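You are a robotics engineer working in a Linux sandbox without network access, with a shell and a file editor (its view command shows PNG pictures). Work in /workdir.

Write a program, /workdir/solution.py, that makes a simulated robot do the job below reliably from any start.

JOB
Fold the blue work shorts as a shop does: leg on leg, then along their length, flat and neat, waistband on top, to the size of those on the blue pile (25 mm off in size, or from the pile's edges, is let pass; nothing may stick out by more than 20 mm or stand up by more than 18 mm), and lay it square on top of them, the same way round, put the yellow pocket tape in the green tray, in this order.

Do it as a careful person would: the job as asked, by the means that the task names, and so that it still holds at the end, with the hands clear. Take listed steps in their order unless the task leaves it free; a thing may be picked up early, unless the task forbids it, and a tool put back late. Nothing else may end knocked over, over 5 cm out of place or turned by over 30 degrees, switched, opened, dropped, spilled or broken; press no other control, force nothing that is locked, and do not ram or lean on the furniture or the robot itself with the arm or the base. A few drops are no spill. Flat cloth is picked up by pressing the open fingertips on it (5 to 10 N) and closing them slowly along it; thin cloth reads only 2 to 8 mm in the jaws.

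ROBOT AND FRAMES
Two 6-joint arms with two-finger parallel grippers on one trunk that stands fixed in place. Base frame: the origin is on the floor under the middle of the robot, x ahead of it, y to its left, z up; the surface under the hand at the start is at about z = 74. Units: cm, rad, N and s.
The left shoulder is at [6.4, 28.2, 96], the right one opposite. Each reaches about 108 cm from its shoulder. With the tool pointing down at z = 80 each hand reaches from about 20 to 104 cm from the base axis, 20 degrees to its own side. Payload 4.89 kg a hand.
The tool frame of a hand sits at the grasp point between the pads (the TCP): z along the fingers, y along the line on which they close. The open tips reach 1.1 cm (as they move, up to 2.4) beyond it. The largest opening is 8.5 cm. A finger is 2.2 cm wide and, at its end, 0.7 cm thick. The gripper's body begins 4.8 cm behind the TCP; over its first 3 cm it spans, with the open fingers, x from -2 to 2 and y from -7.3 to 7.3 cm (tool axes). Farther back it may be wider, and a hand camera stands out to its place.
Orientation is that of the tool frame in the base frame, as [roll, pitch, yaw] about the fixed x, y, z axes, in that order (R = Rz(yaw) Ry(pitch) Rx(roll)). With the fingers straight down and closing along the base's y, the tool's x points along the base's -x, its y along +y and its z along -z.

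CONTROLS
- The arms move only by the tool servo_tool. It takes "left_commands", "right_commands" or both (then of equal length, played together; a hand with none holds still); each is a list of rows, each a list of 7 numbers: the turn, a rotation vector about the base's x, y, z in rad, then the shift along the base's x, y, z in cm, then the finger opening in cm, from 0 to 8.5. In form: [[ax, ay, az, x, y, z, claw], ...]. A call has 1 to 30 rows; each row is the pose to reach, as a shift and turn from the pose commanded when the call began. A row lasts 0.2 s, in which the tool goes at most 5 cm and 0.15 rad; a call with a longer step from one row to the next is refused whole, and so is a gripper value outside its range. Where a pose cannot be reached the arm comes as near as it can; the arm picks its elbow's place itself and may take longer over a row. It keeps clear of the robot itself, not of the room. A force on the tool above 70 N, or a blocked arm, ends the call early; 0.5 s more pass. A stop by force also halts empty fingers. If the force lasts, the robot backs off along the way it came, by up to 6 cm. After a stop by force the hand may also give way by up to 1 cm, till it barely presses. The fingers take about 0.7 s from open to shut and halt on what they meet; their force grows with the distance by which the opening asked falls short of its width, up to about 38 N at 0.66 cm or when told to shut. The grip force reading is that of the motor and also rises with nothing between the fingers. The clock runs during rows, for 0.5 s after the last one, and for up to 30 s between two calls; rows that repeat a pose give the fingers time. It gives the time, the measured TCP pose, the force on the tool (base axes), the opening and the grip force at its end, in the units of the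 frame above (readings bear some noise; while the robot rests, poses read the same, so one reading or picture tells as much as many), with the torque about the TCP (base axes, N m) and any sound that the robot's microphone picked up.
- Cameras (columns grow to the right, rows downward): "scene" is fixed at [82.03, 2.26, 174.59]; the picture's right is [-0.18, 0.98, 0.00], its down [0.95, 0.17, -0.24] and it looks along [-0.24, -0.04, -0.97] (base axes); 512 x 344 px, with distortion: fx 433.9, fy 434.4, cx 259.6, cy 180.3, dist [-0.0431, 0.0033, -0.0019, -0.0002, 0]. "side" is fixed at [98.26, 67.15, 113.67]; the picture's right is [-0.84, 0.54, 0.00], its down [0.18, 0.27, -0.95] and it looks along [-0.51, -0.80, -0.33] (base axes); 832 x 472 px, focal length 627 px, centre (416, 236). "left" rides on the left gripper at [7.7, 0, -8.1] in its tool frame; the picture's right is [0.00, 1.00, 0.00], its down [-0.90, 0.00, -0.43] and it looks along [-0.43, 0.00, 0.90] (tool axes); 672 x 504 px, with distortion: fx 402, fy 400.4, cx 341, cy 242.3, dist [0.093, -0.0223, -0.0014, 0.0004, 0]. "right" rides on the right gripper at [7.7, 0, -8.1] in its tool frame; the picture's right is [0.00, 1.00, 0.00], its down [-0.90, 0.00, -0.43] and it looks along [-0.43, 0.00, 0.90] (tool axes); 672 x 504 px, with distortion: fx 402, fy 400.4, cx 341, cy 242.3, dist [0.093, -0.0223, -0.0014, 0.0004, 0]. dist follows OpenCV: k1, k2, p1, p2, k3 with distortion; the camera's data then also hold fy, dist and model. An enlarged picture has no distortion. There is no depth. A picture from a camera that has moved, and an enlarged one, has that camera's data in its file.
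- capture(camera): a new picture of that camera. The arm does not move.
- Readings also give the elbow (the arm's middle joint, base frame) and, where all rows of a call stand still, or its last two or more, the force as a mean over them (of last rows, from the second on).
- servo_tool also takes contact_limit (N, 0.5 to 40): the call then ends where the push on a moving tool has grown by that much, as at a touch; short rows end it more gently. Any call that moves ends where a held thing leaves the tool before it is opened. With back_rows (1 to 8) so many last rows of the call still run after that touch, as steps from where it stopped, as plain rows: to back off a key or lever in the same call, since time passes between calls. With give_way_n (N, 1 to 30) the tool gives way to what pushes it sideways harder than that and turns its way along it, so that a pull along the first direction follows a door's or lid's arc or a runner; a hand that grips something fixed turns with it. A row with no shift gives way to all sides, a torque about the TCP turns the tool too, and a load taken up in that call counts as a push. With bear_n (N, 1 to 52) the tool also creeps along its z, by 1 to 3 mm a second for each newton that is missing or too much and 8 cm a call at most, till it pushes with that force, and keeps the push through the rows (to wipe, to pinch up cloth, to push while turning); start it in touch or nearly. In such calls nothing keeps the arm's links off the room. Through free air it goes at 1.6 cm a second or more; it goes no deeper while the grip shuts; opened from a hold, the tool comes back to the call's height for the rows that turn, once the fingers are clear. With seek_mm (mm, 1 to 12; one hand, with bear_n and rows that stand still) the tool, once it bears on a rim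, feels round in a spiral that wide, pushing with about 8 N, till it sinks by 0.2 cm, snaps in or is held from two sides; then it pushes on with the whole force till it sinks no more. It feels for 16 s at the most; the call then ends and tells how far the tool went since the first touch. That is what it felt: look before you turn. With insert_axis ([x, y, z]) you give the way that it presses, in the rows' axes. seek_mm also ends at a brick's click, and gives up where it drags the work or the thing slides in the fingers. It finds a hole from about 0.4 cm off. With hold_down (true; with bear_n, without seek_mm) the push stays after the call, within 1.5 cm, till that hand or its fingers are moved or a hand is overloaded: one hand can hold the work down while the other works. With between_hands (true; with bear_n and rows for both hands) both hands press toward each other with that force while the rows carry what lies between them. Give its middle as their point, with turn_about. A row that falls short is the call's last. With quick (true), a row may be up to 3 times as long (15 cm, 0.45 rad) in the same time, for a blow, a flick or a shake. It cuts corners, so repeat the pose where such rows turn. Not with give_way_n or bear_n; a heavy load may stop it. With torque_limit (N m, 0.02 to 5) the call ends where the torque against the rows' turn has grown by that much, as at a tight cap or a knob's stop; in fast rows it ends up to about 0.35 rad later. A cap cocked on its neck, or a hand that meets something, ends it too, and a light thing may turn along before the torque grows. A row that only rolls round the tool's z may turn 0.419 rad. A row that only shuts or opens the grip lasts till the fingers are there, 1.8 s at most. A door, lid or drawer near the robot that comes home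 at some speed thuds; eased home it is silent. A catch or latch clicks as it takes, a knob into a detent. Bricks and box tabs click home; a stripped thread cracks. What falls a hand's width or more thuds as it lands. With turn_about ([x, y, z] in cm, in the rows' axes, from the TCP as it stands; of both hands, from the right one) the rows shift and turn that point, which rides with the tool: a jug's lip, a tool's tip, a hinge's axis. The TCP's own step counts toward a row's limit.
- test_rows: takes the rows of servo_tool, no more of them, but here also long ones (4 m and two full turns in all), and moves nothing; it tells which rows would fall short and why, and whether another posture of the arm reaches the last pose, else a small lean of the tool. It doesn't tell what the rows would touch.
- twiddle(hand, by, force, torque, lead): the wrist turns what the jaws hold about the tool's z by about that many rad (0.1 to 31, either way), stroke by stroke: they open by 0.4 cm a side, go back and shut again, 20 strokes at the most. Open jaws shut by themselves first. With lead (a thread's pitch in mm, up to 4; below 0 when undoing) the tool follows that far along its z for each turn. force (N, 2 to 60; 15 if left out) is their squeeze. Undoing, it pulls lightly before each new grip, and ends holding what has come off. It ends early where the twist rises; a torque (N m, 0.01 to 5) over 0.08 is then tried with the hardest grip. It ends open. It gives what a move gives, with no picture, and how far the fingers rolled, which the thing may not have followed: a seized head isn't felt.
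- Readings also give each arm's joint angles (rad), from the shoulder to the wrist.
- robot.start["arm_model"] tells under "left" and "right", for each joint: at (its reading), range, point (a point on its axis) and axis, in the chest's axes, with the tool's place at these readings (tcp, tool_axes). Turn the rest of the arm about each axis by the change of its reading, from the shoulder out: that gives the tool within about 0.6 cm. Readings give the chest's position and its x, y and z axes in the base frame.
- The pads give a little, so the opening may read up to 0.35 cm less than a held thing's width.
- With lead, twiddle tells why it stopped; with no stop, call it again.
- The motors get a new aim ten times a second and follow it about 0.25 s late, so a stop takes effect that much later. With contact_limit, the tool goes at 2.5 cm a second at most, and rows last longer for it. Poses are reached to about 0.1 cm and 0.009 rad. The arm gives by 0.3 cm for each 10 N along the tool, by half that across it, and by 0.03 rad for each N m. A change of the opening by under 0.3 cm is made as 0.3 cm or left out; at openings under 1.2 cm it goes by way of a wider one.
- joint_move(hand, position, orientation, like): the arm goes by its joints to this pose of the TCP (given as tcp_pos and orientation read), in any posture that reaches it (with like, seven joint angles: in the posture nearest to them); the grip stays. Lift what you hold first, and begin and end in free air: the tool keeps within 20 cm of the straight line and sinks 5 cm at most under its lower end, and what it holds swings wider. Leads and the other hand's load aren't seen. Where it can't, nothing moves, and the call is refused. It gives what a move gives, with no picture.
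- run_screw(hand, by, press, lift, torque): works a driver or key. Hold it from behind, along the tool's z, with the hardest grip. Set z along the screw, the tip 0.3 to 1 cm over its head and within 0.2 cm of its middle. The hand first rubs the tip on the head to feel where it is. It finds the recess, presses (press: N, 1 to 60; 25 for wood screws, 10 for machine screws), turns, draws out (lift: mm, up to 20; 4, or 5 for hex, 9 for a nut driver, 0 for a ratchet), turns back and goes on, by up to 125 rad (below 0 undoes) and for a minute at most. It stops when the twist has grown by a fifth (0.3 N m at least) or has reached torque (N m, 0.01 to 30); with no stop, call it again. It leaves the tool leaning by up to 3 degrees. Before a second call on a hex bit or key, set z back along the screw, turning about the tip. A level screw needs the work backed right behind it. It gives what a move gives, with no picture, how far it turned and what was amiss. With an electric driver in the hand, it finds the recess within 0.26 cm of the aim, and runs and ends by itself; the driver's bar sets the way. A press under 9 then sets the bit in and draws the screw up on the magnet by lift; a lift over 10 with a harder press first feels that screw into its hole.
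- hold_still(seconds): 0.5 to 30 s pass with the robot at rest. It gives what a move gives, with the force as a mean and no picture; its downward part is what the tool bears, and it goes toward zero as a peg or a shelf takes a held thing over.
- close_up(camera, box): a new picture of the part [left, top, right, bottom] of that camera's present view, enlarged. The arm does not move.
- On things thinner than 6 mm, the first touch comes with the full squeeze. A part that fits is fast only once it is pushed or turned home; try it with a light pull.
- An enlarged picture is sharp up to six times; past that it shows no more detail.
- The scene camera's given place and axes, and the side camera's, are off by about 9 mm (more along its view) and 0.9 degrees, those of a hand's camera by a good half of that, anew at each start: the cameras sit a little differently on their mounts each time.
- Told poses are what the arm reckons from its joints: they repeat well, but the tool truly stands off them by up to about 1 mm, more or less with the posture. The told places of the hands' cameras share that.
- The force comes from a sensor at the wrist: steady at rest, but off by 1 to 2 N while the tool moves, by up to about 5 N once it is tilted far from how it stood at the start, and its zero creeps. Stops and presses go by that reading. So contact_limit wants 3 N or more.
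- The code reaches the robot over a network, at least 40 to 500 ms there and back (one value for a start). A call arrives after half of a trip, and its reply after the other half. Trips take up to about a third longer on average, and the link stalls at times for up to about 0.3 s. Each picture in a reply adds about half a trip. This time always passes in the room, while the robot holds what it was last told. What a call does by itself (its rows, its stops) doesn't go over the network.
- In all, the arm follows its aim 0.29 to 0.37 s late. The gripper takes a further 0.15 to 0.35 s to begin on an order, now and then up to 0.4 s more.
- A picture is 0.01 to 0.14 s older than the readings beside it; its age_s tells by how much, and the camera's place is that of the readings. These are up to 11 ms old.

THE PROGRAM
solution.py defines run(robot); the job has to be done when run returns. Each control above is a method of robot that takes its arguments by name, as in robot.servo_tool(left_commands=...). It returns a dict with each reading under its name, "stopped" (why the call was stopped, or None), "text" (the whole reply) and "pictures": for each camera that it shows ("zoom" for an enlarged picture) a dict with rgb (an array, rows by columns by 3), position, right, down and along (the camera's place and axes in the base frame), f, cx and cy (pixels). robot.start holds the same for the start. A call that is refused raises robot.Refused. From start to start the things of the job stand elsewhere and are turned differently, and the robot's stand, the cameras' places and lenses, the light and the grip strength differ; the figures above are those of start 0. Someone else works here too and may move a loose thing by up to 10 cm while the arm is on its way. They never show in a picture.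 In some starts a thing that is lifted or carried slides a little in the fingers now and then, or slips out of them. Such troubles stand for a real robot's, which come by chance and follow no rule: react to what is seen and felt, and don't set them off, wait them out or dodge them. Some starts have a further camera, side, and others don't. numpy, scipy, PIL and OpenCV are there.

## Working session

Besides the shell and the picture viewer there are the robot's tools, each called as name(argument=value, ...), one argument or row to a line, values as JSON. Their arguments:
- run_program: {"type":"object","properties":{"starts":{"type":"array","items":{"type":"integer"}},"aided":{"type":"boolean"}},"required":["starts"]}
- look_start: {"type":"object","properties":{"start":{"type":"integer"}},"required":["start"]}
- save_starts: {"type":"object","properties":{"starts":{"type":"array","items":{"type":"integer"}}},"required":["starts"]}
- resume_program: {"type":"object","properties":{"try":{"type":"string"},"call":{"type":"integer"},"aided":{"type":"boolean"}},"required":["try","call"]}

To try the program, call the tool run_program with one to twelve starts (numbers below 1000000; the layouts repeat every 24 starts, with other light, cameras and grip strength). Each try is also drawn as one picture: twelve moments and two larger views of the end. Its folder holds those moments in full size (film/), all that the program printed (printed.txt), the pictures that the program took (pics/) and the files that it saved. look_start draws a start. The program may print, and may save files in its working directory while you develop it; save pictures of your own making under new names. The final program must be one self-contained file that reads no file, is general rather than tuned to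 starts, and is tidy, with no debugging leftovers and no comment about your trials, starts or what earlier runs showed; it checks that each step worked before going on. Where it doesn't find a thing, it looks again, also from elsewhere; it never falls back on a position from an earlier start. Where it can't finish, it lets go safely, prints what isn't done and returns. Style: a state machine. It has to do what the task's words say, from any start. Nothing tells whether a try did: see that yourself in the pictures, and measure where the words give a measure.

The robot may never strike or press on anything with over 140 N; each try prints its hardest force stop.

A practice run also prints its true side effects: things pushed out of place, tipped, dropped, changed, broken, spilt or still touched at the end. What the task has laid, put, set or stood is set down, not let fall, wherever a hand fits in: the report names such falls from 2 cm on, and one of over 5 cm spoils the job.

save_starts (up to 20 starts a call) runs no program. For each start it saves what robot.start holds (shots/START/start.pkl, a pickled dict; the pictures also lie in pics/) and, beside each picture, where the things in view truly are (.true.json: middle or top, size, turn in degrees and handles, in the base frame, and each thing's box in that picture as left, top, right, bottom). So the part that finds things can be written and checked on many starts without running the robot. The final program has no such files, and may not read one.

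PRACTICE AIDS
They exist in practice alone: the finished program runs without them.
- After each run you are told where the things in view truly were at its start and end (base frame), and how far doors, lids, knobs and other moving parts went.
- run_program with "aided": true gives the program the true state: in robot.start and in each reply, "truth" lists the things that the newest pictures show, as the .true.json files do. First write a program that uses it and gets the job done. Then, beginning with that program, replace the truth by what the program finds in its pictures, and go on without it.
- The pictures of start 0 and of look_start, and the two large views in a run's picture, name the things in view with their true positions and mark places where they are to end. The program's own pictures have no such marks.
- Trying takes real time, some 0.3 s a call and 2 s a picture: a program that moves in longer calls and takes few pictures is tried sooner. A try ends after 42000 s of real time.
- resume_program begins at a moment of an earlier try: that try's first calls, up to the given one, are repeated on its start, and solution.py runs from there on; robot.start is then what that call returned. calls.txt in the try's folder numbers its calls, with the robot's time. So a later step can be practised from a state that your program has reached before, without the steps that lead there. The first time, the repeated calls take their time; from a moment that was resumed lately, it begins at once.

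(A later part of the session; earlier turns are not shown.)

```bash
cd /workdir/dev; sed -n 1,470p job.py
```

```text
# ---------------------------------------------------------------- the table

class Scene:
    """What is known of the table and of the things on it, and where there is room."""

    def __init__(self, arm):
        self.arm = arm
        self.table = self.pile = self.tray = self.tape = None

    def take_stock(self, pics):
        """Tells whether the pictures show all the things."""
        self.pile = find_pile(pics, self.table)
        self.tray = first(find_tray(pic, self.table) for pic in pics[::-1])
        self.tape = first(find_tape(pic, self.table) for pic in pics[::-1])
        return all((self.pile, self.tray, self.tape))

    def pile_mask(self):
        return Grid.fill(self.pile.place(PILE_OUTLINE))

    def tray_mask(self):
        return Grid.fill(self.tray.place(TRAY_OUTLINE))

    def shorts(self, pics):
        views = [TopView(pic, TABLE_Z + 0.7, self.table.mask) for pic in pics]
        inside = self.table.clearance(Grid.XY)
        cloth = Grid.morph(cloth_in(views) & (inside > 0.5) & ~Grid.morph(self.pile_mask(), cv2.MORPH_DILATE, 2.0), cv2.MORPH_CLOSE, 0.5)
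        parts = Grid.blobs(np.where(inside < 2.5, Grid.morph(cloth, cv2.MORPH_OPEN, 1.25), Grid.morph(cloth, cv2.MORPH_OPEN, 0.5)), 100.0)
        return Shorts(views, parts[0]) if parts else None

    def loose_mask(self):
        return self.tray_mask() | (np.linalg.norm(Grid.XY - self.tape.origin, axis=2) < 3.5)

    def from_things(self, xy):
        """How far a point lies from the pile, the tray and the tape."""
        return float(Grid.outside(self.pile_mask() | self.loose_mask())(xy))

    def room_to_pinch(self, xy):
        return self.table.clearance(xy) > 2.0 and self.from_things(xy) > 4.5

    def tape_is_parked(self):
        return (self.tray.origin - self.tape.origin) @ self.table.across > 0.0

    def parking_place(self, shorts, hand):
        """Free table within reach of that hand and of the right one, as far to the pile's side as can be."""
        places = Grid.XY[::2, ::2].reshape(-1, 2)
        free = (self.table.clearance(places) > 6.0) & (Grid.outside(self.pile_mask() | self.tray_mask())(places) > 7.0)
        free &= shorts.outside(places) > 8.0
        for arm in (self.arm[hand], self.arm["right"]):
            free &= np.abs(np.linalg.norm(places - arm.base[:2], axis=1) - 60.0) < 29.0
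        return places[free][np.argmin(places[free] @ (self.table.across + 0.5 * self.table.inward))] if free.any() else None

    def tape_yaw(self, liked):
        """The heading nearest to the liked one at which the open fingers stay clear of the tray and the pile."""
        outside, xy = Grid.outside(self.pile_mask() | self.tray_mask()), self.tape.origin
        yaws = [liked] if outside(xy) < 0.0 else liked + np.array([0.0, 30.0, -30.0, 60.0, -60.0, 90.0])
        return max(yaws, key=lambda yaw: min(*outside(xy + np.outer((-4.7, 4.7), left_of(direction(yaw)))), 3.0))

    def best_frame(self, yaws, lies, sweeps, reaches, liking, overhang=-2.0):
        """The frame in which cloth lies on free table, sweeps over no thing and is within the hands' reach."""
        origins = Grid.XY[::8, ::8].reshape(-1, 2)
        origins = origins[(self.table.clearance(origins) > -overhang) & (origins[:, 0] < 106.0)]
        pile, loose = Grid.morph(self.pile_mask(), cv2.MORPH_DILATE, 2.5), Grid.morph(self.loose_mask(), cv2.MORPH_DILATE, 7.0)
        off_table, fragile = self.table.clearance(Grid.XY) < 1.0, np.where(loose, 2.0, 0.1 * pile)
        best = (np.inf,)
        for yaw in yaws:
            frame = Frame((0.0, 0.0), yaw)
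            cost = liking(origins, yaw) + 400.0 * Grid.read(fragile, origins[:, None] + frame.place(sweeps)).mean(1)
            for points, weight in lies:
                places = origins[:, None] + frame.place(points)
                cost += weight * Grid.read(off_table, places).mean(1) + 3.0 * max(weight, 40.0) * Grid.read(pile | loose, places).mean(1)
            for hand, point, limit, weight in reaches:
                over = np.linalg.norm(origins + frame.place(point) - self.arm[hand].base[:2], axis=1) - limit
                cost += weight * (np.maximum(over, 0.0) + 0.08 * np.maximum(over + 10.0, 0.0))
            best = min(best, (cost.min(), yaw, *origins[np.argmin(cost)]))
        return Frame(best[2:], best[1])

    def place_to_spread(self, even=False, by_hems=False):
        """At the middle of the edge that the hands hold, with the cloth ahead of it.

        Shorts that hang evenly are laid with their seam within reach; only when held by the hems may they overhang for that.
        """
        shape = patch((0.0, 44.0), (-1.0, 1.0), 9)
        shape[:, 1] *= np.interp(shape[:, 0], (0.0, 16.0, 44.0), (29.0, 28.0, 19.0))
        shape[:, 1] -= 0.0 if even else np.interp(shape[:, 0], (0.0, 16.0, 44.0), (0.0, 5.0, 3.0))
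        held = shape[:, 0] < 6.0
        reaches = [(h, (0.0, -27.0 * SIDE[h]), 95.0, 3.0) for h in HANDS]
        far_hand = "left" if self.table.yaw > -20.0 else "right"
        reaches += [(OTHER[far_hand], (19.0, 0.0), 92.0, 4.0), (far_hand, (43.0, 0.0), 96.0, 4.0)] if even else []

        def liking(origins, yaw):
            hanging = np.maximum(2.0 - self.table.clearance(origins), 0.0)
            return 0.2 * abs(yaw - self.table.yaw) + 0.05 * np.abs(origins[:, 1]) + 0.3 * np.maximum(44.0 - origins[:, 0], 0.0) + 0.6 * hanging

        return self.best_frame(self.table.yaw + np.arange(-15.0, 31.0, 5.0), [(shape[~held], 150.0), (shape[held], 16.0 if by_hems else 150.0)],
                               shape, reaches, liking, 6.0 if by_hems else -2.0)

    def place_to_double(self, waist_hand, droop):
        """At the waist's end of the fold, with the waist's hand on its own side of the other."""
        shape, side, trailing = along_outline(HALF_SHORTS, 3.0), SIDE[waist_hand], direction(90.0 + droop)
        hem = shape[:, 0] < -36.0

        def liking(origins, yaw):
            setting_out = origins + Frame((0.0, 0.0), yaw).place((-26.0, 2.0) + 50.0 * trailing)
            cramped = np.maximum(80.0 - origins[:, 0], 0.0) + 4.0 * np.maximum(origins[:, 1] - 0.45 * origins[:, 0], 0.0)
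            return 0.4 * abs(side * yaw - 5.0) + 0.15 * cramped + 1.5 * np.maximum(37.0 - setting_out[:, 0], 0.0)

        return self.best_frame(side * np.arange(0.0, 56.0, 5.0), [(patch((-32.0, -22.0), (0.0, 29.0), 6), 300.0), (shape[~hem], 100.0), (shape[hem], 35.0)],
                               np.vstack([shape + trail * trailing for trail in (0.0, 10.0, 20.0)]),
                               [(waist_hand, (0.0, 0.0), 100.0, 3.0), (OTHER[waist_hand], (-24.0, 2.0), 97.0, 3.0), ("right", (-27.0, 25.0), 94.0, 3.0)], liking)


# ---------------------------------------------------------------- handling

Pinch = namedtuple("Pinch", "cost yaw pose")


class Hands:
    """The handling steps that the job is made of."""

    CLEAR_Z = TABLE_Z + 14.0
    NEAREST = 34.0
    LEAST_GAP = -3.0

    def __init__(self, body):
        self.body, self.arm = body, body.arm
        self.twist = {h: -90.0 for h in HANDS}
        self.misses = 0

    @staticmethod
    def aside(hand):
        return Pose(np.array([44.0, 46.0 * SIDE[hand], 116.0]), DOWN, WIDE)

    def above(self, hand, pose, height):
        """The pose raised, and drawn in or out as far as the reach asks."""
        return pose._replace(pos=self.arm[hand].within(pose.pos + height * UP, pose.rot))

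    def travel(self, goals, move=None):
        """Free hands go to the goals clear of the table; an idle hand makes way."""
        move = move or self.body.move()
        for idle in set(HANDS) - set(goals) - set(self.holding()):
            if self.body.gap({**goals, idle: move.end(idle)}) < 8.0:
                goals = {**goals, idle: self.aside(idle)}
        ends = {h: move.end(h) for h in HANDS}
        low = [h for h in goals if ends[h].pos[2] < self.CLEAR_Z - 2.0]
        if self.body.gap(ends) < 2.0:
            for hand in sorted(low, key=lambda h: -SIDE[h] * ends[h].pos[1]):
                parted = ends[hand]._replace(pos=ends[hand].pos + (0.0, 7.0 * SIDE[hand], 0.0))
                move.to({hand: self.above(hand, parted, self.CLEAR_Z - parted.pos[2])}, step=6.0)
        elif low:
            move.to({h: self.above(h, ends[h], self.CLEAR_Z - ends[h].pos[2]) for h in low}, step=6.0)
        wound = {h: Pose(None, turn(move.end(h).rot[:, 2], -self.arm[h].roll(move.end(h))) @ move.end(h).rot) for h, goal in goals.items()
                 if abs(self.arm[h].roll(goal) - self.arm[h].roll(move.end(h))) > 140.0}
        return (move.to(wound, step=12.0) if wound else move).to(goals, step=10.0)

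    def look(self, goals):
        """Pictures from the goals, or from as near to them as the arms come in two goes."""
        for _ in range(2):
            if not self.travel(goals).wait(goals, 1).play():
                break
        return [self.body.capture(hand) for hand in goals]

    def look_at(self, places, distance):
        """Pictures of a place for each hand, taken together where the arms leave each other room."""
        goals = {h: self.body.viewpoint(h, xy, distance) for h, xy in places.items()}
        if len(goals) == 2 and self.body.gap(goals) < 0.0:
            return [self.look({h: goal})[0] for h, goal in goals.items()]
        return self.look(goals)

    def look_over(self, centre, distance):
        return self.look({h: self.body.viewpoint(h, centre + (0.0, 15.0 * SIDE[h]), distance, 0.0) for h in HANDS})

    # -- the tape

    def tape_pose(self, hand, xy, yaw, z):
        """Fingers round the tape, closing across the heading yaw."""
        arm, pos = self.arm[hand], at(xy, z)
        yaw = arm.azimuth(pos) + wrap(yaw - arm.azimuth(pos), 180.0)
        rots = (tool(yaw, tilt, arm.azimuth(pos)) for tilt in sorted(range(-20, 31, 5), key=abs))
        return first(Pose(pos, rot) for rot in rots if arm.reaches(pos, rot) and arm.reaches(at(xy, TAPE_GRIP_Z - 1.0), rot))

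    def take_tape(self, hand, xy, yaw):
        pose = self.tape_pose(hand, xy, yaw, TAPE_GRIP_Z)
        if not pose:
            raise Trouble("the tape is out of reach")
        move = self.travel({hand: self.above(hand, pose, 9.0)._replace(grip=WIDE), OTHER[hand]: self.aside(OTHER[hand])})
        move.to({hand: self.above(hand, pose, 4.5)}, step=3.0).run()
        self.body.move().to({hand: pose}, step=1.0).run(contact_limit=8.0)
        self.body.move().to({hand: Pose(grip=3.8)}).run()
        self.check_tape(hand)

    def has_tape(self, hand):
        return self.body.aim[hand].grip == 3.8 and self.body.opening(hand) > 4.3

    def check_tape(self, hand):
        if not self.has_tape(hand):
            raise Trouble("the tape is not in the fingers")

    def carry_tape(self, hand, corners_of_way, yaw, things):
        """Carries the tape just over the table, rising only over the things in its way, given as (mask, height)."""
        way = [self.body.pos(hand)[:2], *corners_of_way]
        route = np.vstack([line_between(p, q, 4.0)[1:] for p, q in zip(way, way[1:])])
        heights = np.max([np.clip(10.0 - Grid.outside(mask)(np.vstack([way[:1], route])), 1.4, height) for mask, height in things], axis=0)
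        move = self.body.move().shift([hand], heights[0] * UP, step=3.0)
        for xy, height in zip(route, heights[1:]):
            pose = self.tape_pose(hand, xy, yaw, TAPE_GRIP_Z + height)
            if not pose:
                raise Trouble("the tape's way is out of reach")
            move.to({hand: pose}, step=6.0)
        return move

    def set_tape_down(self, hand):
        """Lowers the tape till it touches, then opens."""
        for _ in range(3):
            self.body.move().to({hand: Pose(at(self.body.pos(hand), TAPE_GRIP_Z - 0.1))}, step=0.6).play(contact_limit=4.0)
            if self.body.pos(hand)[2] < TAPE_GRIP_Z + 0.6:
                break
        self.body.move().shift([hand], 0.1 * UP, grip=self.body.opening(hand) + 1.4).wait([hand], 3).shift([hand], 6.0 * UP, step=3.0).run()

    # -- pinching cloth

    def pinch_options(self, hand, xy, yaw, opening=4.5, slack=0, height=0.0, leans=(0,)):
        """Open fingertips on the cloth at xy, closing across the heading yaw or nearly so."""
        arm, options = self.arm[hand], []
        azimuth, reach = arm.azimuth(xy), finger_reach(opening)
        for change, least in product(range(-slack, slack + 1, 15), leans):
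            turned = azimuth + wrap(yaw + change - azimuth, 180.0)
            for tilt in range(least, 46, 5):
                sin, cos = np.sin(np.radians(tilt)), np.cos(np.radians(tilt))
                pose = Pose(at(xy - (reach - 1.0) * sin * direction(turned), TABLE_Z + height + 0.6 + reach * cos + 0.9 * abs(sin)),
                            tool(turned, tilt), opening)
                if arm.reaches(pose.pos, pose.rot):
                    options.append(Pinch(abs(tilt) + 0.4 * abs(change), turned, pose))
                    break
        return sorted(options, key=lambda option: option.cost)

    def pinch_pair(self, places, **manner):
        """The most upright pinches that leave room between the arms, with their cost; each place is (xy, yaw) or (xy, yaw, opening)."""
        options = [self.pinch_options(h, *places[h], **manner)[:7] for h in HANDS]
        rated = [(self.body.gap({"left": left.pose, "right": right.pose}), left, right) for left, right in product(*options)]
        return min(((left.cost + right.cost + 8.0 * max(-gap, 0.0), {"left": left, "right": right})
                    for gap, left, right in rated if gap > self.LEAST_GAP), key=lambda r: r[0], default=(np.inf, None))

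    def note_twist(self, pinches):
        """Notes how the pinching hands stand to the line between both hands."""
        left, right = (pinches[h].pose.tip if h in pinches else self.tips()[h] for h in HANDS)
        self.twist.update({h: pinch.yaw - heading(left - right) for h, pinch in pinches.items()})

    def pinch(self, pinches, ease=0.0, rows=6):
        """Pinches the cloth up; if a hand misses, the pinching hands let go again."""
        poses = {h: pinch.pose for h, pinch in pinches.items()}
        self.note_twist(pinches)
        self.misses += 1
        move = self.travel({h: self.above(h, pose, 11.0) for h, pose in poses.items()})
        move.to({h: self.above(h, pose, 2.5) for h, pose in poses.items()}, step=4.3).to(poses, rows=2).run()
        self.body.move().wait(poses, 3).wait(poses, rows, grip=0.0).wait(poses, 4).run(bear_n=7.0)
        middle = np.mean([pose.pos for pose in poses.values()], axis=0)
        self.body.move().to({h: self.above(h, pose._replace(pos=pose.pos + ease * unit(middle - pose.pos), grip=0.0), 4.0)
                             for h, pose in poses.items()}, step=2.0).run()
        if not set(poses) <= set(self.holding()):
            self.let_go(self.body.move().to({h: Pose(pose.pos + 0.5 * UP) for h, pose in poses.items()}), poses)
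            raise Trouble("a pinch missed the cloth")
        self.misses = 0

    def holding(self):
        return [h for h in HANDS if self.body.aim[h].grip == 0.0 and self.body.opening(h) > 0.09]

    def check_holds(self, hands=HANDS):
        if not set(hands) <= set(self.holding()):
            raise Trouble("the cloth slipped out")

    def let_go(self, move, hands, opening=3.0):
        """Opens, and draws the fingers back along themselves."""
        move.wait(hands, 2, grip=opening).wait(hands, 3)
        move.to({h: Pose(move.end(h).pos - 2.5 * move.end(h).rot[:, 2]) for h in hands}, step=2.5)
        drawn = {h: Pose(move.end(h).pos + 2.0 * (UP - move.end(h).rot[:, 2]), move.end(h).rot) for h in hands}
        both = len(drawn) == 2 and self.as_turned({h: pose.tip for h, pose in drawn.items()}, {h: pose.rot for h, pose in drawn.items()})
        move.to(both or {h: self.arm[h].leaning(pose.tip, pose.rot) or pose for h, pose in drawn.items()}).play()

    # -- carrying cloth

    def tips(self):
        return {h: Pose(self.body.pos(h), self.body.rot(h)).tip for h in HANDS}

    def span(self):
        return dist(*self.tips().values())

    def held_at(self, hand, tip, yaw, lean=np.eye(3)):
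        """The pose of a hand that holds cloth, turned with it as far as the wrist allows."""
        azimuth = self.arm[hand].azimuth(tip)
        return self.arm[hand].leaning(tip, lean @ tool(azimuth + np.clip(wrap(yaw - azimuth), -145.0, 145.0)))

    def held_near(self, hand, xy, height, yaw):
        """The goal of one hand that holds cloth at that height over xy, or as near to it as the arm reaches."""
        nearer = (mix(xy, self.arm[hand].base[:2], share) for share in np.arange(0.0, 0.5, 0.03))
        pose = first(self.held_at(hand, at(place, TABLE_Z + height), yaw) for place in nearer)
        if not pose:
            raise Trouble("the arm cannot hold the cloth there")
        return {hand: pose}

    def parted(self, poses_for):
        """The poses for the least angle by which the hands lean apart to leave room between the arms, or None if out of reach."""
        options = []
        for poses in map(poses_for, range(0, 31, 6)):
            if not all(poses.values()):
                break
            options.append((self.body.gap(poses), poses))
            if options[-1][0] > -1.5:
                break
        return max(options, key=lambda option: option[0], default=(0.0, None))[1]

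    def pair(self, tips, roll=0.0):
        """Both hands with their fingertips there and rolled ahead round the line between them."""
        line = unit(tips["left"] - tips["right"])
        slope = np.degrees(np.arcsin(line[2]))
        return self.parted(lambda apart: {h: self.held_at(h, tips[h], heading(line) + self.twist[h],
                                                          turn(-line, roll) @ turn(np.cross(line, UP), slope - SIDE[h] * apart)) for h in HANDS})

    def as_turned(self, tips, rots):
        """Both hands with their fingertips there and turned so, as nearly as reach and room allow."""
        axis = np.cross(tips["left"] - tips["right"], UP)
        return self.parted(lambda apart: {h: self.arm[h].leaning(tips[h], turn(axis, -SIDE[h] * apart) @ rots[h]) for h in HANDS})

    def abreast(self, frame, span, height, roll=0.0):
        return self.pair({h: at(frame.place((0.0, -SIDE[h] * span / 2)), TABLE_Z + height) for h in HANDS}, roll)

    def farthest_abreast(self, frame, spans, height):
        """The farthest frame ahead at which both hands hold cloth at each span; where one arm's reach is short, the other hand leads."""
        short = max(HANDS, key=lambda h: dist(frame.place((40.0, -SIDE[h] * max(spans) / 2)), self.arm[h].base[:2]))
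        for ahead, lead in product(np.arange(46.0, 19.0, -1.5), (0.0, 10.0, 20.0)):
            far = Frame(frame.place((ahead, 0.0)), frame.yaw + SIDE[short] * lead)
            if (ahead < 38.0 or not lead) and all(self.abreast(far.moved((2.5, 0.0)), span, height) for span in spans):
                return far
        raise Trouble("the arms cannot hold the cloth there")

    def shake(self, far, span, profile):
        """Poses along a profile of (ahead, height) from that frame; the wrists stay still, so that the rows keep their time."""
        poses = first(self.abreast(far, span, profile[0, 1], roll) for roll in (25.0, 12.0, 0.0))
        if not poses:
            raise Trouble("the arms cannot hold the cloth there")
        return [{h: pose._replace(pos=pose.pos + at(ahead * far.a, height - profile[0, 1])) for h, pose in poses.items()} for ahead, height in profile]

    def carry(self, goals, lift, step):
        """Lifts both hands and takes them to the goals with an easy start and stop, keeping the cloth between them taut."""
        if not goals:
            raise Trouble("the arms cannot hold the cloth there")
        move, starts = self.body.move(), dict(self.body.aim)
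        spins = {h: Rotation.from_matrix(goals[h].rot @ starts[h].rot.T).as_rotvec() for h in HANDS}
        middles = [(p["left"].tip + p["right"].tip) / 2 for p in (starts, goals)]
        lines = [p["left"].tip - p["right"].tip for p in (starts, goals)]
        rows = max(max((dist(starts[h].tip, goals[h].tip) + lift) / step, np.linalg.norm(spins[h]) / (0.035 * step)) for h in HANDS)
        for s in np.linspace(0.0, 1.0, int(1.5 * rows) + 3)[1:-1]:
            s = s * s * (3 - 2 * s)
            middle = (1 - s) ** 2 * middles[0] + 2 * s * (1 - s) * (middles[0] + lift * UP) + s ** 2 * middles[1]
            half = unit(mix(*lines, s ** 2)) * mix(*np.linalg.norm(lines, axis=1), s) / 2
            poses = self.as_turned({h: middle + SIDE[h] * half for h in HANDS},
                                   {h: Rotation.from_rotvec(s ** 2 * spins[h]).as_matrix() @ starts[h].rot for h in HANDS})
            if poses:
                move.to(poses, step=12.0)
        return move.to(goals, step=12.0)

    def upend(self, upper, slope):
        """Raises one hand over the other, till the line between them has that slope and points away from the robot, and then both."""
        tips, lower, span = self.tips(), OTHER[upper], self.span()
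        start = heading(tips[upper] - tips[lower])

        def poses(height, advance, end):
            share = min((height - 4.0) / 16.0, 1.0)
            angle, way = np.radians(slope * share), at(direction(mix(start, end, share)), 0.0)
            low = at(tips[lower], TABLE_Z + height) + advance * span * (1.0 - np.cos(angle)) * way
            return self.pair({lower: low, upper: low + span * (np.cos(angle) * way + np.sin(angle) * UP)})

        paths = ([poses(height, advance, end) for height in (*np.linspace(6.0, 20.0, 9), 24.5, 29.0, 33.0)]
                 for end, advance in product(SIDE[upper] * np.array([5.0, 25.0, 45.0]), (0.6, 0.3, 0.0, -0.3)))
        return self.follow(self.body.move(), first(path for path in paths if all(path) and min(map(self.body.gap, path)) > self.LEAST_GAP))

    def tighten(self, most):
        """Draws the hands apart till the cloth is taut; returns the span."""
        self.check_holds()
        tips = self.tips()
        half = unit(tips["left"] - tips["right"]) * max(most - self.span(), 1.0) / 2
        self.body.move().to({h: Pose(self.body.pos(h) + SIDE[h] * half) for h in HANDS}, step=1.0).play(contact_limit=4.0)
        self.check_holds()
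        return self.span()

    def drape(self, ends, drag, depth, run, roll=0.0):
        """Poses that lay hanging cloth down by drawing it along the heading drag till the fingertips are at ends, or None.

        The hands go well ahead just as the hem touches down, so that it trails and does not tuck under.
        """
        way = at(direction(drag), 0.0)
        drop = {h: depth + ends[h] @ way - min(end @ way for end in ends.values()) for h in HANDS}
        sunk = np.array([-4.0, 0.0, 8.0, max(drop.values())])
        behind = np.array([run - depth - 4.0, run - depth, min(run - depth, 4.0), 0.0])
        gone = np.r_[0.0, np.cumsum(np.hypot(np.diff(sunk), np.diff(sunk - behind)))]
        stages = np.r_[0.0, np.linspace(gone[1], gone[-1], int(gone[-1] / 4.6) + 1)]
        path = [self.pair(ends, roll)]
        for down, lag in zip(np.interp(stages[::-1], gone, sunk), np.interp(stages[::-1], gone, behind)):
            if not path[0]:
                break
            rise = {h: max(drop[h] - down, 0.0) for h in HANDS}
            path.insert(0, self.pair({h: ends[h] + (rise[h] + 1.5) * UP - (rise[h] + lag) * way for h in HANDS},
                                     roll * max(3.0 * down / sunk[-1] - 2.0, 0.0)))
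        return path if path[0] else None

    def longest_drape(self, ends, drag, depth, longest, roll=0.0):
        """The drape with the longest run that the arms can make."""
        for run, share in product(np.arange(longest, depth / 2, -3.0), (1.0, 0.5, 0.0)):
            path = self.drape(ends, drag, depth, run, share * roll)
            if path and all(p.tip[0] > self.NEAREST for p in path[0].values()) and min(map(self.body.gap, path[::-2])) > self.LEAST_GAP:
                return path
        return None

    def follow(self, move, path, step=7.0):
        if not (path and all(path)):
            raise Trouble("the arms cannot lay the cloth there")
        for poses in path:
            move.to(poses, step=step)
        return move


# ---------------------------------------------------------------- the job

class State(Enum):
    SURVEY = auto()
    CALIBRATE = auto()
    PARK_TAPE = auto()
    INSPECT = auto()
    LIFT_HEAP = auto()
    TAKE_TAIL = auto()
    FREE_A_HAND = auto()
    REGRIP = auto()
    SPREAD = auto()
    LEG_ON_LEG = auto()
    LAY_DOUBLED = auto()
    CHECK_LEGS = auto()
    FOLD = auto()
    FLING = auto()
    STACK = auto()
    SMOOTH = auto()
    CHECK_STACK = auto()
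    UNSTACK = auto()
    STOW_TAPE = auto()
    CHECK_TAPE = auto()
    DONE = auto()
    GIVE_UP = auto()


Lay = namedtuple("Lay", "frame ends")
Lay.__doc__ = "How the hands last laid the shorts down: the frame points from the two ends they held to the free end."


class Job:
    """The state machine: each state is the method of its name and returns the next state."""

    MOST_VISITS = 15
    MOST_TROUBLES = 6
    MOST_STACKINGS = 2
    LOOKOUTS = ((46.0, 27.0, 128.0, 0.0, -12.0), (58.0, 27.0, 134.0, 0.0, 18.0), (50.0, 48.0, 130.0, 25.0, 10.0), (72.0, 20.0, 130.0, 0.0, 25.0))
    SHORT_TAIL, LONG_TAIL = 51.0, 66.0
    HEM_SPAN = 58.0
    SHAKE_OUT = np.array([(-28.5, 50.5), (-19.0, 50.5), (-9.5, 50.5), (0.0, 50.5), (-5.0, 43.5), (-10.0, 32.5), (-15.0, 21.5)])
    SWING_OUT = np.array([(-1.5, 52.0), (-8.3, 52.0), (-19.0, 51.5), (-24.5, 51.5), (-13.2, 52.0), (-4.0, 48.0), (0.0, 48.5),
                          (-4.0, 43.0), (-3.3, 31.0), (-1.5, 19.5)])
    UPENDED = 58.0
    LEANS = (-20, -10, 0, 10, 20, 30, 40)
    DROOP = 36.0
    SEAM_SHIFT = 0.3
    FOLD_AT = 26.5
```

```bash
cd /workdir/dev; sed -n 470,944p job.py
```

```text
    FOLD_AT = 26.5
    INSET = 2.5
    PATS = ((2.5, 23.5), (16.5, 25.0), (22.0, 15.5), (25.0, 15.5), (25.0, 10.0), (25.0, 4.5), (2.5, 5.0))
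    SWINGS = (((-1.0, 30.0), (-6.0, 30.0), (-13.0, 30.0), (-6.0, 31.0), (0.0, 29.0), (0.0, 19.0), (0.0, 9.0)),
              ((-1.5, 31.0), (-8.0, 31.0), (-17.0, 31.5), (-7.5, 33.0), (0.0, 31.0), (0.0, 20.0), (0.0, 8.0)),
              ((-1.5, 32.0), (-8.0, 32.0), (-17.0, 33.0), (-7.5, 34.0), (0.0, 27.0), (0.0, 15.0), (0.0, 8.0)))

    def __init__(self, robot):
        self.body = Body(robot)
        self.hands = Hands(self.body)
        self.scene = Scene(self.body.arm)
        self.visits = Counter()
        self.undone = ["fold the shorts and lay them on the pile", "put the tape in the tray"]
        self.overview = []
        self.troubles = self.regrips = self.swings = self.skew = 0
        self.by_hems, self.tail = False, self.SHORT_TAIL
        self.where = self.shorts = self.lay = self.seam = self.waist_hand = self.drape = self.doubled = self.handle = self.pile_edge = None

    def run(self):
        state = State.SURVEY
        while state not in (State.DONE, State.GIVE_UP):
            self.visits[state] += 1
            try:
                state = self.step(state) if self.visits[state] <= self.MOST_VISITS else State.GIVE_UP
                self.troubles = 0
            except (Trouble, self.body.robot.Refused) as trouble:
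                print(f"{state.name}: {trouble}")
                self.troubles += 1
                state = self.after_trouble(state)
        if state is State.GIVE_UP:
            self.put_down()
        for task in self.undone:
            print("Not done:", task)

    def step(self, state):
        return getattr(self, state.name.lower())()

    def after_trouble(self, state):
        held = self.hands.holding()
        if self.troubles > self.MOST_TROUBLES:
            return State.GIVE_UP
        if len(held) == 2:
            if self.troubles > 2:
                return State.FREE_A_HAND
            return state if state in (State.LAY_DOUBLED, State.FLING, State.STACK) else State.SPREAD
        if held:
            return State.TAKE_TAIL
        if state in (State.CALIBRATE, State.SMOOTH) and self.troubles > 1:
            return State(state.value + 1)
        if state in (State.SURVEY, State.CALIBRATE, State.PARK_TAPE, State.SMOOTH, State.CHECK_STACK, State.UNSTACK, State.STOW_TAPE, State.CHECK_TAPE):
            return state
        return State.CHECK_LEGS if state in (State.CHECK_LEGS, State.FOLD) else State.INSPECT

    def free_a_hand(self):
        """Where the two hands cannot go on together, the one nearer to the robot lets go."""
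        tips = self.hands.tips()
        hand = min(HANDS, key=lambda h: tips[h][0])
        self.body.move().wait([hand], 5, grip=4.0).run()
        self.body.move().shift([hand], np.array([-8.0, 8.0 * SIDE[hand], 4.0]), step=2.0).play()
        return State.TAKE_TAIL

    def put_down(self):
        """Sets down whatever the hands hold and raises them."""
        try:
            self.drop_tape()
            held = self.hands.holding()
            if held:
                self.body.move().to({h: Pose(at(self.body.pos(h), TABLE_Z + 8.0)) for h in held}, step=2.0).play(contact_limit=6.0)
                self.hands.let_go(self.body.move(), held)
            self.hands.travel({h: Pose(np.array([46.0, 30.0 * SIDE[h], 115.0]), DOWN, WIDE) for h in HANDS}).play()
        except (Trouble, self.body.robot.Refused) as trouble:
            print("While letting go:", trouble)

    # -- finding the things

    def survey(self):
        pics, self.body.mounting = [], {}
        for x, y, z, yaw, tilt in self.LOOKOUTS:
            pics += self.hands.look({h: Pose(np.array([x, SIDE[h] * y, z]), tool(SIDE[h] * yaw, tilt), WIDE) for h in HANDS})
            if len(pics) > 2:
                self.scene.table = Table([TopView(pic) for pic in pics])
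                self.shorts = self.scene.take_stock(pics) and self.scene.shorts(pics)
                if self.shorts:
                    self.overview, self.where = pics, self.shorts.middle
                    return State.CALIBRATE
        raise Trouble("not all the things are in view")

    def calibrate(self):
        """Each hand's camera sights one thing from several sides, which tells how it sits on its mount."""
        scene = self.scene
        things = sorted([(scene.tape, find_tape, TAPE_LABEL_Z), (scene.tray, find_tray, TRAY_MIDDLE_Z)], key=lambda t: -t[0].origin[1])
        marks, pics = dict(zip(HANDS, things)), []
        for distance, swing in ((50.0, -55.0), (32.0, 55.0)):
            goals = {h: self.body.viewpoint(h, mark.origin, distance, self.body.arm[h].azimuth(mark.origin) + SIDE[h] * swing)
                     for h, (mark, _, _) in marks.items()}
            pics += self.hands.look(goals) if self.body.gap(goals) > 0.0 else [self.hands.look({h: goals[h]})[0] for h in HANDS]
        pics, errors = self.overview + pics, {}
        for hand, (_, find, z) in marks.items():
            seen = [(pic, find(pic, scene.table)) for pic in pics if pic["camera"] == hand]
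            if seen[-1][1] and seen[-2][1]:
                error, miss = mounting_error([(pic, at(mark.origin, z)) for pic, mark in seen if mark])
                errors.update({hand: error} if miss < 0.5 else {})
        if len(errors) < 2 and self.visits[State.CALIBRATE] < 3:
            return State.SURVEY
        self.body.mounting = errors
        pics = [remounted(pic, errors.get(pic["camera"], np.zeros(6))) for pic in pics]
        scene.table = Table([TopView(pic) for pic in pics[:len(self.overview)]])
        return State.PARK_TAPE if scene.take_stock(pics) else State.SURVEY

    def see_tape(self, hand):
        """Looks for the tape from close by, then from farther off, then all over the table."""
        table = self.scene.table
        for place, distance in ((self.scene.tape.origin, 34.0), (self.scene.tape.origin, 60.0),
                                (table.middle + 25.0 * table.across, 70.0), (table.middle - 25.0 * table.across, 70.0)):
            pic, = self.hands.look_at({hand: place}, distance)
            tape = find_tape(pic, table)
            if tape:
                self.scene.tape, self.scene.tray = tape, find_tray(pic, table) or self.scene.tray
                return tape.origin
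        raise Trouble("the tape is not in view")

    def see_tray(self, hand):
        for distance in (36.0, 62.0):
            tray = find_tray(self.hands.look_at({hand: self.scene.tray.origin}, distance)[0], self.scene.table)
            if tray:
                self.scene.tray = tray
                return tray
        raise Trouble("the tray is not in view")

    # -- the tape

    def hand_for(self, *places):
        """The hand for which none of the places is very near or very far."""
        return min(HANDS, key=lambda h: max(abs(dist(place, self.body.arm[h].base[:2]) - 58.0) for place in places))

    def drop_tape(self):
        for hand in filter(self.hands.has_tape, HANDS):
            self.hands.set_tape_down(hand)

    def park_tape(self):
        """Moves the tape out of the way of the shorts, to the far side of the tray; the left hand brings it to the right one."""
        scene = self.scene
        self.drop_tape()
        hand = "right" if dist(scene.tape.origin, self.body.arm["right"].base[:2]) < 90.0 else "left"
        place = scene.parking_place(self.shorts, hand)
        if place is None or scene.tape_is_parked() or dist(place, scene.tape.origin) < 4.0 or self.visits[State.PARK_TAPE] > 7:
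            return State.INSPECT
        start = self.see_tape(hand)
        bend = mix(start + ((place - start) @ scene.table.inward) * scene.table.inward, place, 0.25)
        yaw = scene.tape_yaw(scene.table.yaw)
        self.hands.take_tape(hand, start, yaw)
        way = [bend, place] if scene.table.clearance(bend) > 4.0 else [place]
        self.hands.carry_tape(hand, way, yaw, [(scene.pile_mask() | scene.tray_mask(), 4.4), (self.shorts.mask, 10.0)]).run()
        self.hands.check_tape(hand)
        self.hands.set_tape_down(hand)
        scene.tape = Frame(place, 0.0)
        return State.PARK_TAPE

    def stow_tape(self):
        scene = self.scene
        self.drop_tape()
        hand = self.hand_for(scene.tape.origin, scene.tray.origin)
        tray = self.see_tray(hand)
        self.hands.take_tape(hand, self.see_tape(hand), scene.tape_yaw(tray.yaw + 90.0))
        tray = scene.tray
        move = self.body.move().shift([hand], 4.2 * UP, step=2.5)
        goal = self.hands.tape_pose(hand, tray.origin, tray.yaw + 90.0, TAPE_GRIP_Z + 4.2)
        if not goal:
            raise Trouble("the tray is out of reach")
        move.to({hand: goal}, smooth=True).run()
        self.hands.check_tape(hand)
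        self.hands.set_tape_down(hand)
        scene.tape = tray
        return State.CHECK_TAPE

    def check_tape(self):
        hand = self.hand_for(self.scene.tray.origin)
        along, across = np.abs(self.scene.tray.local(self.see_tape(hand)))
        if along > 4.5 or across > 1.8:
            return State.STOW_TAPE
        self.undone.remove("put the tape in the tray")
        return State.DONE

    # -- opening the shorts out

    def inspect(self):
        """Looks at how the shorts lie and chooses the next step."""
        scene, table = self.scene, self.scene.table
        for distance in (60.0, 66.0, 72.0):
            pics = self.hands.look_over(self.where, distance)
            self.shorts = scene.shorts(pics)
            self.where = self.shorts.middle if self.shorts else table.middle + 15.0 * table.across
            if self.shorts and self.shorts.all_in_view(table):
                break
        if not self.shorts:
            return State.UNSTACK if self.visits[State.FLING] else State.SURVEY
        scene.tray = first(find_tray(pic, table) for pic in pics) or scene.tray
        tape = first(find_tape(pic, table) for pic in pics)
        if tape and dist(tape.origin, scene.tape.origin) > 4.0:
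            scene.tape = tape
            return State.PARK_TAPE
        if not self.lay or self.shorts.area < 900.0:
            return State.LIFT_HEAP
        self.seam = seam, crotch = self.shorts.centre_seam(self.lay.frame)
        widths, slack = self.shorts.widths(seam), min(0.15 * (self.visits[State.SPREAD] - 2), 0.8)
        if (self.tail == self.LONG_TAIL and abs(dist(seam.origin, crotch) - RISE) < 2.3 + slack and self.shorts.band(seam) > BAND - 0.7 - slack
                and -2.0 - 2.0 * slack < widths.min() and widths.max() < 4.5 + 2.0 * slack):
            return State.LEG_ON_LEG
        return State.REGRIP

    def next_try(self, options):
        """The best option, or after pinches that missed one of the next best."""
        return options[self.hands.misses % len(options)]

    def pinch(self, pinches, **manner):
        self.hands.pinch(pinches, **manner)
        self.lay = self.handle = None

    def lift_heap(self):
        """One hand lifts the shorts by the handle that an earlier step found, or else by a corner at their near side."""
        mask, inward = self.shorts.mask, self.scene.table.inward
        places = [(tip + 3.0 * way, way) for tip, way, angle in sorted(corners(mask, 5.0), key=lambda c: c[2] + 3.0 * c[0] @ inward)]
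        places.append((Grid.XY.reshape(-1, 2)[np.argmax(Grid.depth(mask))], inward))
        if self.handle is not None:
            way = inward_at(mask, self.handle)
            places[:0] = [(self.handle + inset * way, way) for inset in (2.0, 4.0, 6.0)]
        self.tail = self.LONG_TAIL if self.shorts.area > 900.0 else self.SHORT_TAIL
        options = [{hand: pinch} for xy, way in places if self.scene.room_to_pinch(xy) for hand in HANDS if hand == "left" or xy[1] < -20.0
                   for pinch in self.hands.pinch_options(hand, xy, heading(way), slack=45)[:1]]
        if not options:
            return State.UNSTACK
        self.pinch(self.next_try(options))
        return State.TAKE_TAIL

    def take_tail(self):
        """The holding hand trails the shorts across the table, and the other pinches a corner of their far end.

        The hand sinks slowly while the end touches down, so that the end does not tuck under.
        """
        hands, table, holder = self.hands, self.scene.table, first(self.hands.holding())
        if not holder:
            return State.INSPECT
        taker, side, frame = OTHER[holder], SIDE[holder], self.scene.place_to_spread()
        frame = frame.moved((0.0, side * max(dist(frame.place((16.0, 0.0)), self.body.arm[taker].base[:2]) - 88.0, 0.0)))
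        self.where, self.by_hems, self.regrips = frame.place((16.0, 0.0)), False, 0
        farthest = first(across for across in np.arange(4.0 - 0.73 * self.tail, -33.0) if table.clearance(frame.place((16.0, across * side))) > 2.0) or -33.0

        def hold(across, height):
            return hands.held_near(holder, frame.place((16.0, across * side)), height, frame.yaw)

        for across, height in ((farthest, 0.48 * self.tail), (-22.0, 13.0)):
            tip = hands.tips()[holder]
            clear = max(tip[2] - TABLE_Z, 33.6 if self.scene.from_things(tip[:2]) > 12.0 else 58.0)
            move = hands.travel({taker: hands.aside(taker)}) if hands.tips()[taker][1] * side > -35.0 else self.body.move()
            move.to(hands.held_near(holder, tip[:2], clear, frame.yaw), step=6.0).to(hold(22.0, min(self.tail + 10.0, 72.0)), step=6.0)
            move.to(hold(22.0, self.tail + 3.5), rows=3).to(hold(-5.0, self.tail - 5.0), step=7.5)
            move.to(hold(across + 7.0, height + 2.0), step=6.0).to(hold(across, height))
            hands.travel({taker: self.body.viewpoint(taker, frame.place((14.0, 4.0 * side)), 48.0)}, move).wait([taker], 1).run()
            hands.check_holds([holder])
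            pinch = self.tail_pinch(taker, frame)
            if pinch and hands.misses < 4:
                hands.pinch({taker: pinch})
                hands.twist = {holder: -90.0, taker: pinch.yaw - frame.yaw - 90.0}
                return State.SPREAD
        move = hands.travel({taker: hands.aside(taker)}).to(hold(-8.0, 40.0), step=6.0)
        hands.let_go(move.to(hold(-8.0, 2.0)), [holder])
        return State.INSPECT

    def tail_pinch(self, hand, frame):
        """A pinch at the near corner of the end that trails on the table, the farther inside the more have missed."""
        tail = self.scene.shorts([self.body.capture(hand)])
        if not tail:
            return None
        line = Grid.outline(tail.mask)
        end = line[np.argmax(frame.local(line) @ (-0.93, -0.37 * SIDE[hand]))]
        way = inward_at(tail.mask, end)
        places = filter(self.scene.room_to_pinch, (end + inset * way for inset in np.arange(2.5 + self.hands.misses, 9.0)))
        return first(pinch for xy in places for pinch in self.hands.pinch_options(hand, xy, heading(way), slack=45))

    def corner_pinches(self, tips, most_inset):
        """Pinches for both hands as near to two corners as room and reach allow, or None."""
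        def place(hand, tip):
            way = inward_at(self.shorts.mask, tip)
            spots = filter(self.scene.room_to_pinch, (tip + inset * way for inset in np.arange(3.0 + self.hands.misses % 3, most_inset + 0.1)))
            return first((xy, heading(way)) for xy in spots if self.hands.pinch_options(hand, xy, heading(way), slack=45))

        options = []
        for order in (tips, tips[::-1]):
            places, askew = {h: place(h, tip) for h, tip in zip(HANDS, order)}, abs(wrap(heading(order[0] - order[1]) - 90.0))
            if all(places.values()) and askew < 100.0:
                cost, pinches = self.hands.pinch_pair(places, slack=45)
                options.append((cost + askew, pinches))
        return min(options, key=lambda option: option[0], default=(0.0, None))[1]

    def regrip(self):
        """Takes the two corners that are most likely the outer ends of the hems."""
        shorts, (frame, ends), (_, crotch) = self.shorts, self.lay, self.seam
        outermost = [shorts.farthest(-SIDE[h] * frame.b) for h in HANDS]
        apex = shorts.farthest(frame.a)
        pairs = [[apex, corner] for corner in sorted(outermost, key=lambda corner: -dist(corner, apex))]
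        self.by_hems = shorts.notch(*ends) > 2.3
        if self.by_hems:
            pairs.insert(0, outermost)
        elif dist(*ends) < WAIST + 3.0:
            pairs.insert(0, shorts.two_corners(frame, 0.8))
        pinches = first(self.corner_pinches(pair, 10.0) for pair in pairs if dist(*pair) > 25.0)
        if not pinches or self.regrips >= 2:
            self.handle = max(outermost, key=lambda corner: dist(corner, crotch)) if self.by_hems else apex
            return State.LIFT_HEAP
        self.pinch(pinches, ease=1.0)
        self.regrips, self.tail = self.regrips + 1, self.LONG_TAIL
        return State.SPREAD

    def spread(self):
        """Both hands open the shorts to their natural width, shake them out and draw them back onto the table.

        Where the arms reach less far ahead than the shorts are long, a swing back and forth throws them the rest of the way.
        """
        hands, frame = self.hands, self.scene.place_to_spread(self.tail == self.LONG_TAIL, self.by_hems)
        span, self.where = min(hands.span(), self.HEM_SPAN - 4.0), frame.place((19.0, 0.0))
        far = hands.farthest_abreast(frame, (span, self.HEM_SPAN), 52.0)
        swing = self.SWING_OUT - (0.0, 3.0 if self.tail == self.SHORT_TAIL else 0.0)
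        profile = self.SHAKE_OUT if frame.local(far.origin)[0] > 40.5 else swing
        hands.carry(hands.shake(far, span, profile)[0], 10.0, 8.0).run()
        span = hands.tighten(self.HEM_SPAN + 1.5) - 1.5
        ahead, height = profile[-1]
        stages = [*np.linspace((*frame.local(far.place((ahead, 0.0))), far.yaw, height, 25.0), (3.0, 0.0, frame.yaw, 3.1, 0.0), 8)[1:],
                  (1.5, 0.0, frame.yaw, 2.0, 0.0), (0.0, 0.0, frame.yaw, 1.2, 0.0)]
        drawn = [hands.abreast(Frame(frame.place((a, b)), yaw), span, level, roll) for a, b, yaw, level, roll in stages]
        hands.follow(self.body.move(), hands.shake(far, span, profile)[1:] + list(filter(None, drawn)), 14.5).run()
        hands.check_holds()
        overhang = max(1.0 - self.scene.table.clearance(frame.origin), 0.0)
        self.lay = Lay(frame, [tip[:2] + overhang * frame.a for tip in hands.tips().values()])
        hands.let_go(self.body.move(), HANDS, 4.0)
        return State.INSPECT

    # -- folding

    def leg_on_leg(self):
        """Lifted by both ends of the centre seam, the shorts hang leg on leg."""
        hands, (seam, notch) = self.hands, self.seam
        top, crotch = seam.place([(1.7 - max(self.shorts.band(seam), BAND), self.SEAM_SHIFT), (3.2 - dist(seam.origin, notch), self.SEAM_SHIFT)])
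        yaw, span = heading(top - crotch), dist(top, crotch) + 0.3
        options = [(*hands.pinch_pair({h: (top, yaw + skew, 7.0), OTHER[h]: (crotch, yaw - skew, 5.0)}, leans=self.LEANS), h, skew)
                   for h in HANDS for skew in (0.0, -15.0, 15.0)]
        for _, pinches, waist_hand, _ in sorted((o for o in options if o[1]), key=lambda o: o[0] - 20.0 * SIDE[o[2]] + 2.0 * abs(o[3])):
            hands.note_twist(pinches)
            best = self.scene.place_to_double(waist_hand, self.DROOP)
            for frame in (best.moved((-nearer, nearer)) for nearer in (0.0, 2.0, 4.0, 6.0)):
                ends = {h: at(frame.place((-2.3 - back, 2.0)), TABLE_Z + 1.5) for h, back in ((waist_hand, 0.0), (OTHER[waist_hand], span))}
                path = hands.longest_drape(ends, frame.yaw + 90.0 - self.DROOP, 33.5, 50.0, 45.0 * SIDE[waist_hand])
                if path:
                    self.pinch(pinches, rows=10)
                    self.doubled, self.where, self.drape, self.waist_hand = frame, frame.place((-23.0, 14.0)), path, waist_hand
                    return State.LAY_DOUBLED
        return State.REGRIP

    def lay_doubled(self):
        """The shorts rise waist first, so that their legs fall free, and are then drawn out on their side."""
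        hands = self.hands
        if hands.tips()[self.waist_hand][2] < TABLE_Z + 12.0:
            hands.upend(self.waist_hand, self.UPENDED).wait(HANDS, 3).run()
            hands.check_holds()
        hands.carry(self.drape[0], 8.0, 6.0).wait(HANDS, 3).run()
        hands.check_holds()
        hands.follow(self.body.move(), self.drape[1:]).run()
        hands.check_holds()
        hands.let_go(self.body.move(), HANDS, 2.6)
        return State.CHECK_LEGS

    def check_legs(self):
        scene = self.scene
        pics = self.hands.look_at({"left": self.where, "right": scene.pile.place(PILE_SIZE / 2)}, 54.0)
        scene.pile = find_pile(pics[1:], scene.table) or find_pile(pics, scene.table) or scene.pile
        self.shorts = scene.shorts(pics[:1])
        if not self.shorts:
            return State.INSPECT
        self.doubled = self.shorts.doubled(self.doubled)
        shape = self.doubled.place(HALF_SHORTS)
        lacking, (beyond, where) = self.shorts.lacks(shape, scene.table), self.shorts.beyond(shape)
        if max(lacking, beyond) < 2.3 + 0.5 * self.visits[State.LAY_DOUBLED]:
            return State.FOLD
        self.handle = where if beyond > 2.5 else None
        return State.INSPECT

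    def fold(self):
        """Lifted by both ends of the line across them, the doubled shorts hang folded along their length.

        Where the hems fall short of the pile's width, the line is skewed so that they swing out to it.
        """
        frame = self.doubled
        hip = 10.0 + self.shorts.edge(frame.place((-self.FOLD_AT, 10.0)), frame.b, 25.0)
        self.skew = np.clip((PILE_SIZE[1] + 0.9 - frame.local(self.shorts.farthest(frame.b))[1]) / 1.7, 0.0, 1.2)
        ends = frame.place([(0.3 * self.skew - self.FOLD_AT, self.INSET), (-0.7 * self.skew - self.FOLD_AT, hip - self.INSET)])
        _, pinches = self.hands.pinch_pair({h: (xy, frame.yaw + 90.0) for h, xy in zip(HANDS, ends)}, height=0.3, opening=6.0, leans=self.LEANS)
        if not pinches:
            return State.INSPECT
        self.pinch(pinches, rows=10)
        self.pile_edge, self.swings = far_edge(self.body.capture("scene"), self.scene.pile, self.scene.table), 0
        return State.FLING

    def over_pile(self, ahead, height, span, roll=0.0, lead=0.0):
        """Both hands hold the fold that far over the pile, the right one ahead by lead."""
        pile, ahead, lead = self.scene.pile, ahead + 0.3 * self.skew, lead - self.skew
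        places = (ahead, self.INSET), (ahead + lead, self.INSET + np.sqrt(span ** 2 - lead ** 2))
        tips = {h: at(pile.place(ab), PILE_TOP + height) for h, ab in zip(HANDS, places)}
        return first(self.hands.pair(tips, share * roll) for share in (1.0, 0.7, 0.4, 0.0))

    def swing(self, reach, span):
        """Poses that swing the hanging shorts back and then out, and bring the hands down that far over the pile."""
        starts = list(filter(None, (self.over_pile(2.5, 19.0, span, roll, 2.0) for roll in (30.0, 15.0, 0.0))))
        shifts = np.array([at((reach - 2.5 + ahead) * self.scene.pile.a, height - 19.0) for ahead, height in self.SWINGS[self.swings % len(self.SWINGS)]])
        paths = [first(self.body.arm[h].leaning_path(start[h].tip + shifts, start[h].rot, 0.8) for start in starts) for h in HANDS]
        return [dict(zip(HANDS, poses)) for poses in zip(*paths)] if all(paths) else None

    def fling(self):
        """A short swing lays the waistband beyond the pile; a first pull back shows whether it lies stretched out."""
        hands, span, pile, table = self.hands, self.hands.span(), self.scene.pile, self.scene.table
        reach = first(ahead for ahead in np.arange(20.0, 5.0, -1.0) if (ahead <= 16.0 or table.clearance(pile.place((ahead + 19.0, 0.0))) > 0.0)
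                      and self.swing(ahead, span))
        if not reach:
            raise Trouble("the pile is out of reach")
        swing, pause = self.swing(reach, span), min(reach - 3.0, 9.0)
        self.where = pile.place((13.0, -15.0))
        self.swings += 1
        hands.carry(swing[0], 30.0, 5.0).wait(HANDS, 5).run()
        hands.check_holds()
        hands.follow(self.body.move(), swing[1:], 14.9).run()
        drawn = [self.over_pile(mix(reach - 2.0, pause, s), mix(7.5, 3.5, s), span, mix(30.0, 42.0, s), mix(2.0, 0.7, s)) for s in np.linspace(0.0, 1.0, 4)]
        hands.follow(self.body.move(), list(filter(None, drawn)), 5.0).run()
        hands.check_holds()
        gains = far_edge(self.body.capture("scene"), pile, table) - self.pile_edge
        tucked_under = np.sum(gains < min(3.3, reach - 9.0)) > 2
        return State.FLING if tucked_under and self.swings < 2 * len(self.SWINGS) else State.STACK

    def stack(self):
        """Draws the shorts back till they lie square on the pile."""
        hands, span = self.hands, self.hands.span()
        stages = (4.0, 2.6, 47.0), (2.1, 2.3, 50.0), (2.1, 1.3, 50.0)
        hands.follow(self.body.move(), [self.over_pile(ahead, height, span, roll) for ahead, height, roll in stages], 3.0).run()
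        hands.check_holds()
        hands.let_go(self.body.move(), HANDS, 2.6)
        return State.SMOOTH

    def smooth(self):
        """The right hand's open fingertips pat the corners and the waistband flat."""
        hands, pile = self.hands, self.scene.pile
        pats = [pat.pose for ab in self.PATS for pat in hands.pinch_options("right", pile.place(ab), pile.yaw, 3.5, 30, PILE_TOP - TABLE_Z - 0.1)[:1]]
        move = hands.travel({"left": hands.aside("left"), "right": hands.above("right", pats[0], 9.0)})
        for pat in pats:
            raised = {"right": hands.above("right", pat, 5.5)}
            move.to(raised, step=9.0).wait(raised, 1).to({"right": pat}, step=2.0).wait(raised, 2).to(raised, step=3.0)
        move.run()
        return State.CHECK_STACK

    def check_stack(self):
        scene = self.scene
        pic, = self.hands.look_at({"right": scene.pile.place(PILE_SIZE / 2)}, 47.0 + 3.0 * (self.visits[State.CHECK_STACK] % 3))
        fault = stack_fault(pic, scene.pile, scene.table)
        if fault:
            print("CHECK_STACK:", fault)
            return State.UNSTACK if self.visits[State.STACK] < self.MOST_STACKINGS else State.STOW_TAPE
        self.undone.pop(0)
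        return State.STOW_TAPE

    def unstack(self):
        """Takes badly laid shorts off the pile again."""
        pile = self.scene.pile
        self.pinch(self.next_try([{"right": pinch} for ab in ((24.0, 3.0), (12.0, 12.0), (5.0, 5.0), (5.0, 20.0), (15.0, 24.0))
                                  for pinch in self.hands.pinch_options("right", pile.place(ab), pile.yaw, 4.5, 45, PILE_TOP - TABLE_Z + 0.6)[:1]]))
        return State.TAKE_TAIL


def run(robot):
    Job(robot).run()
```

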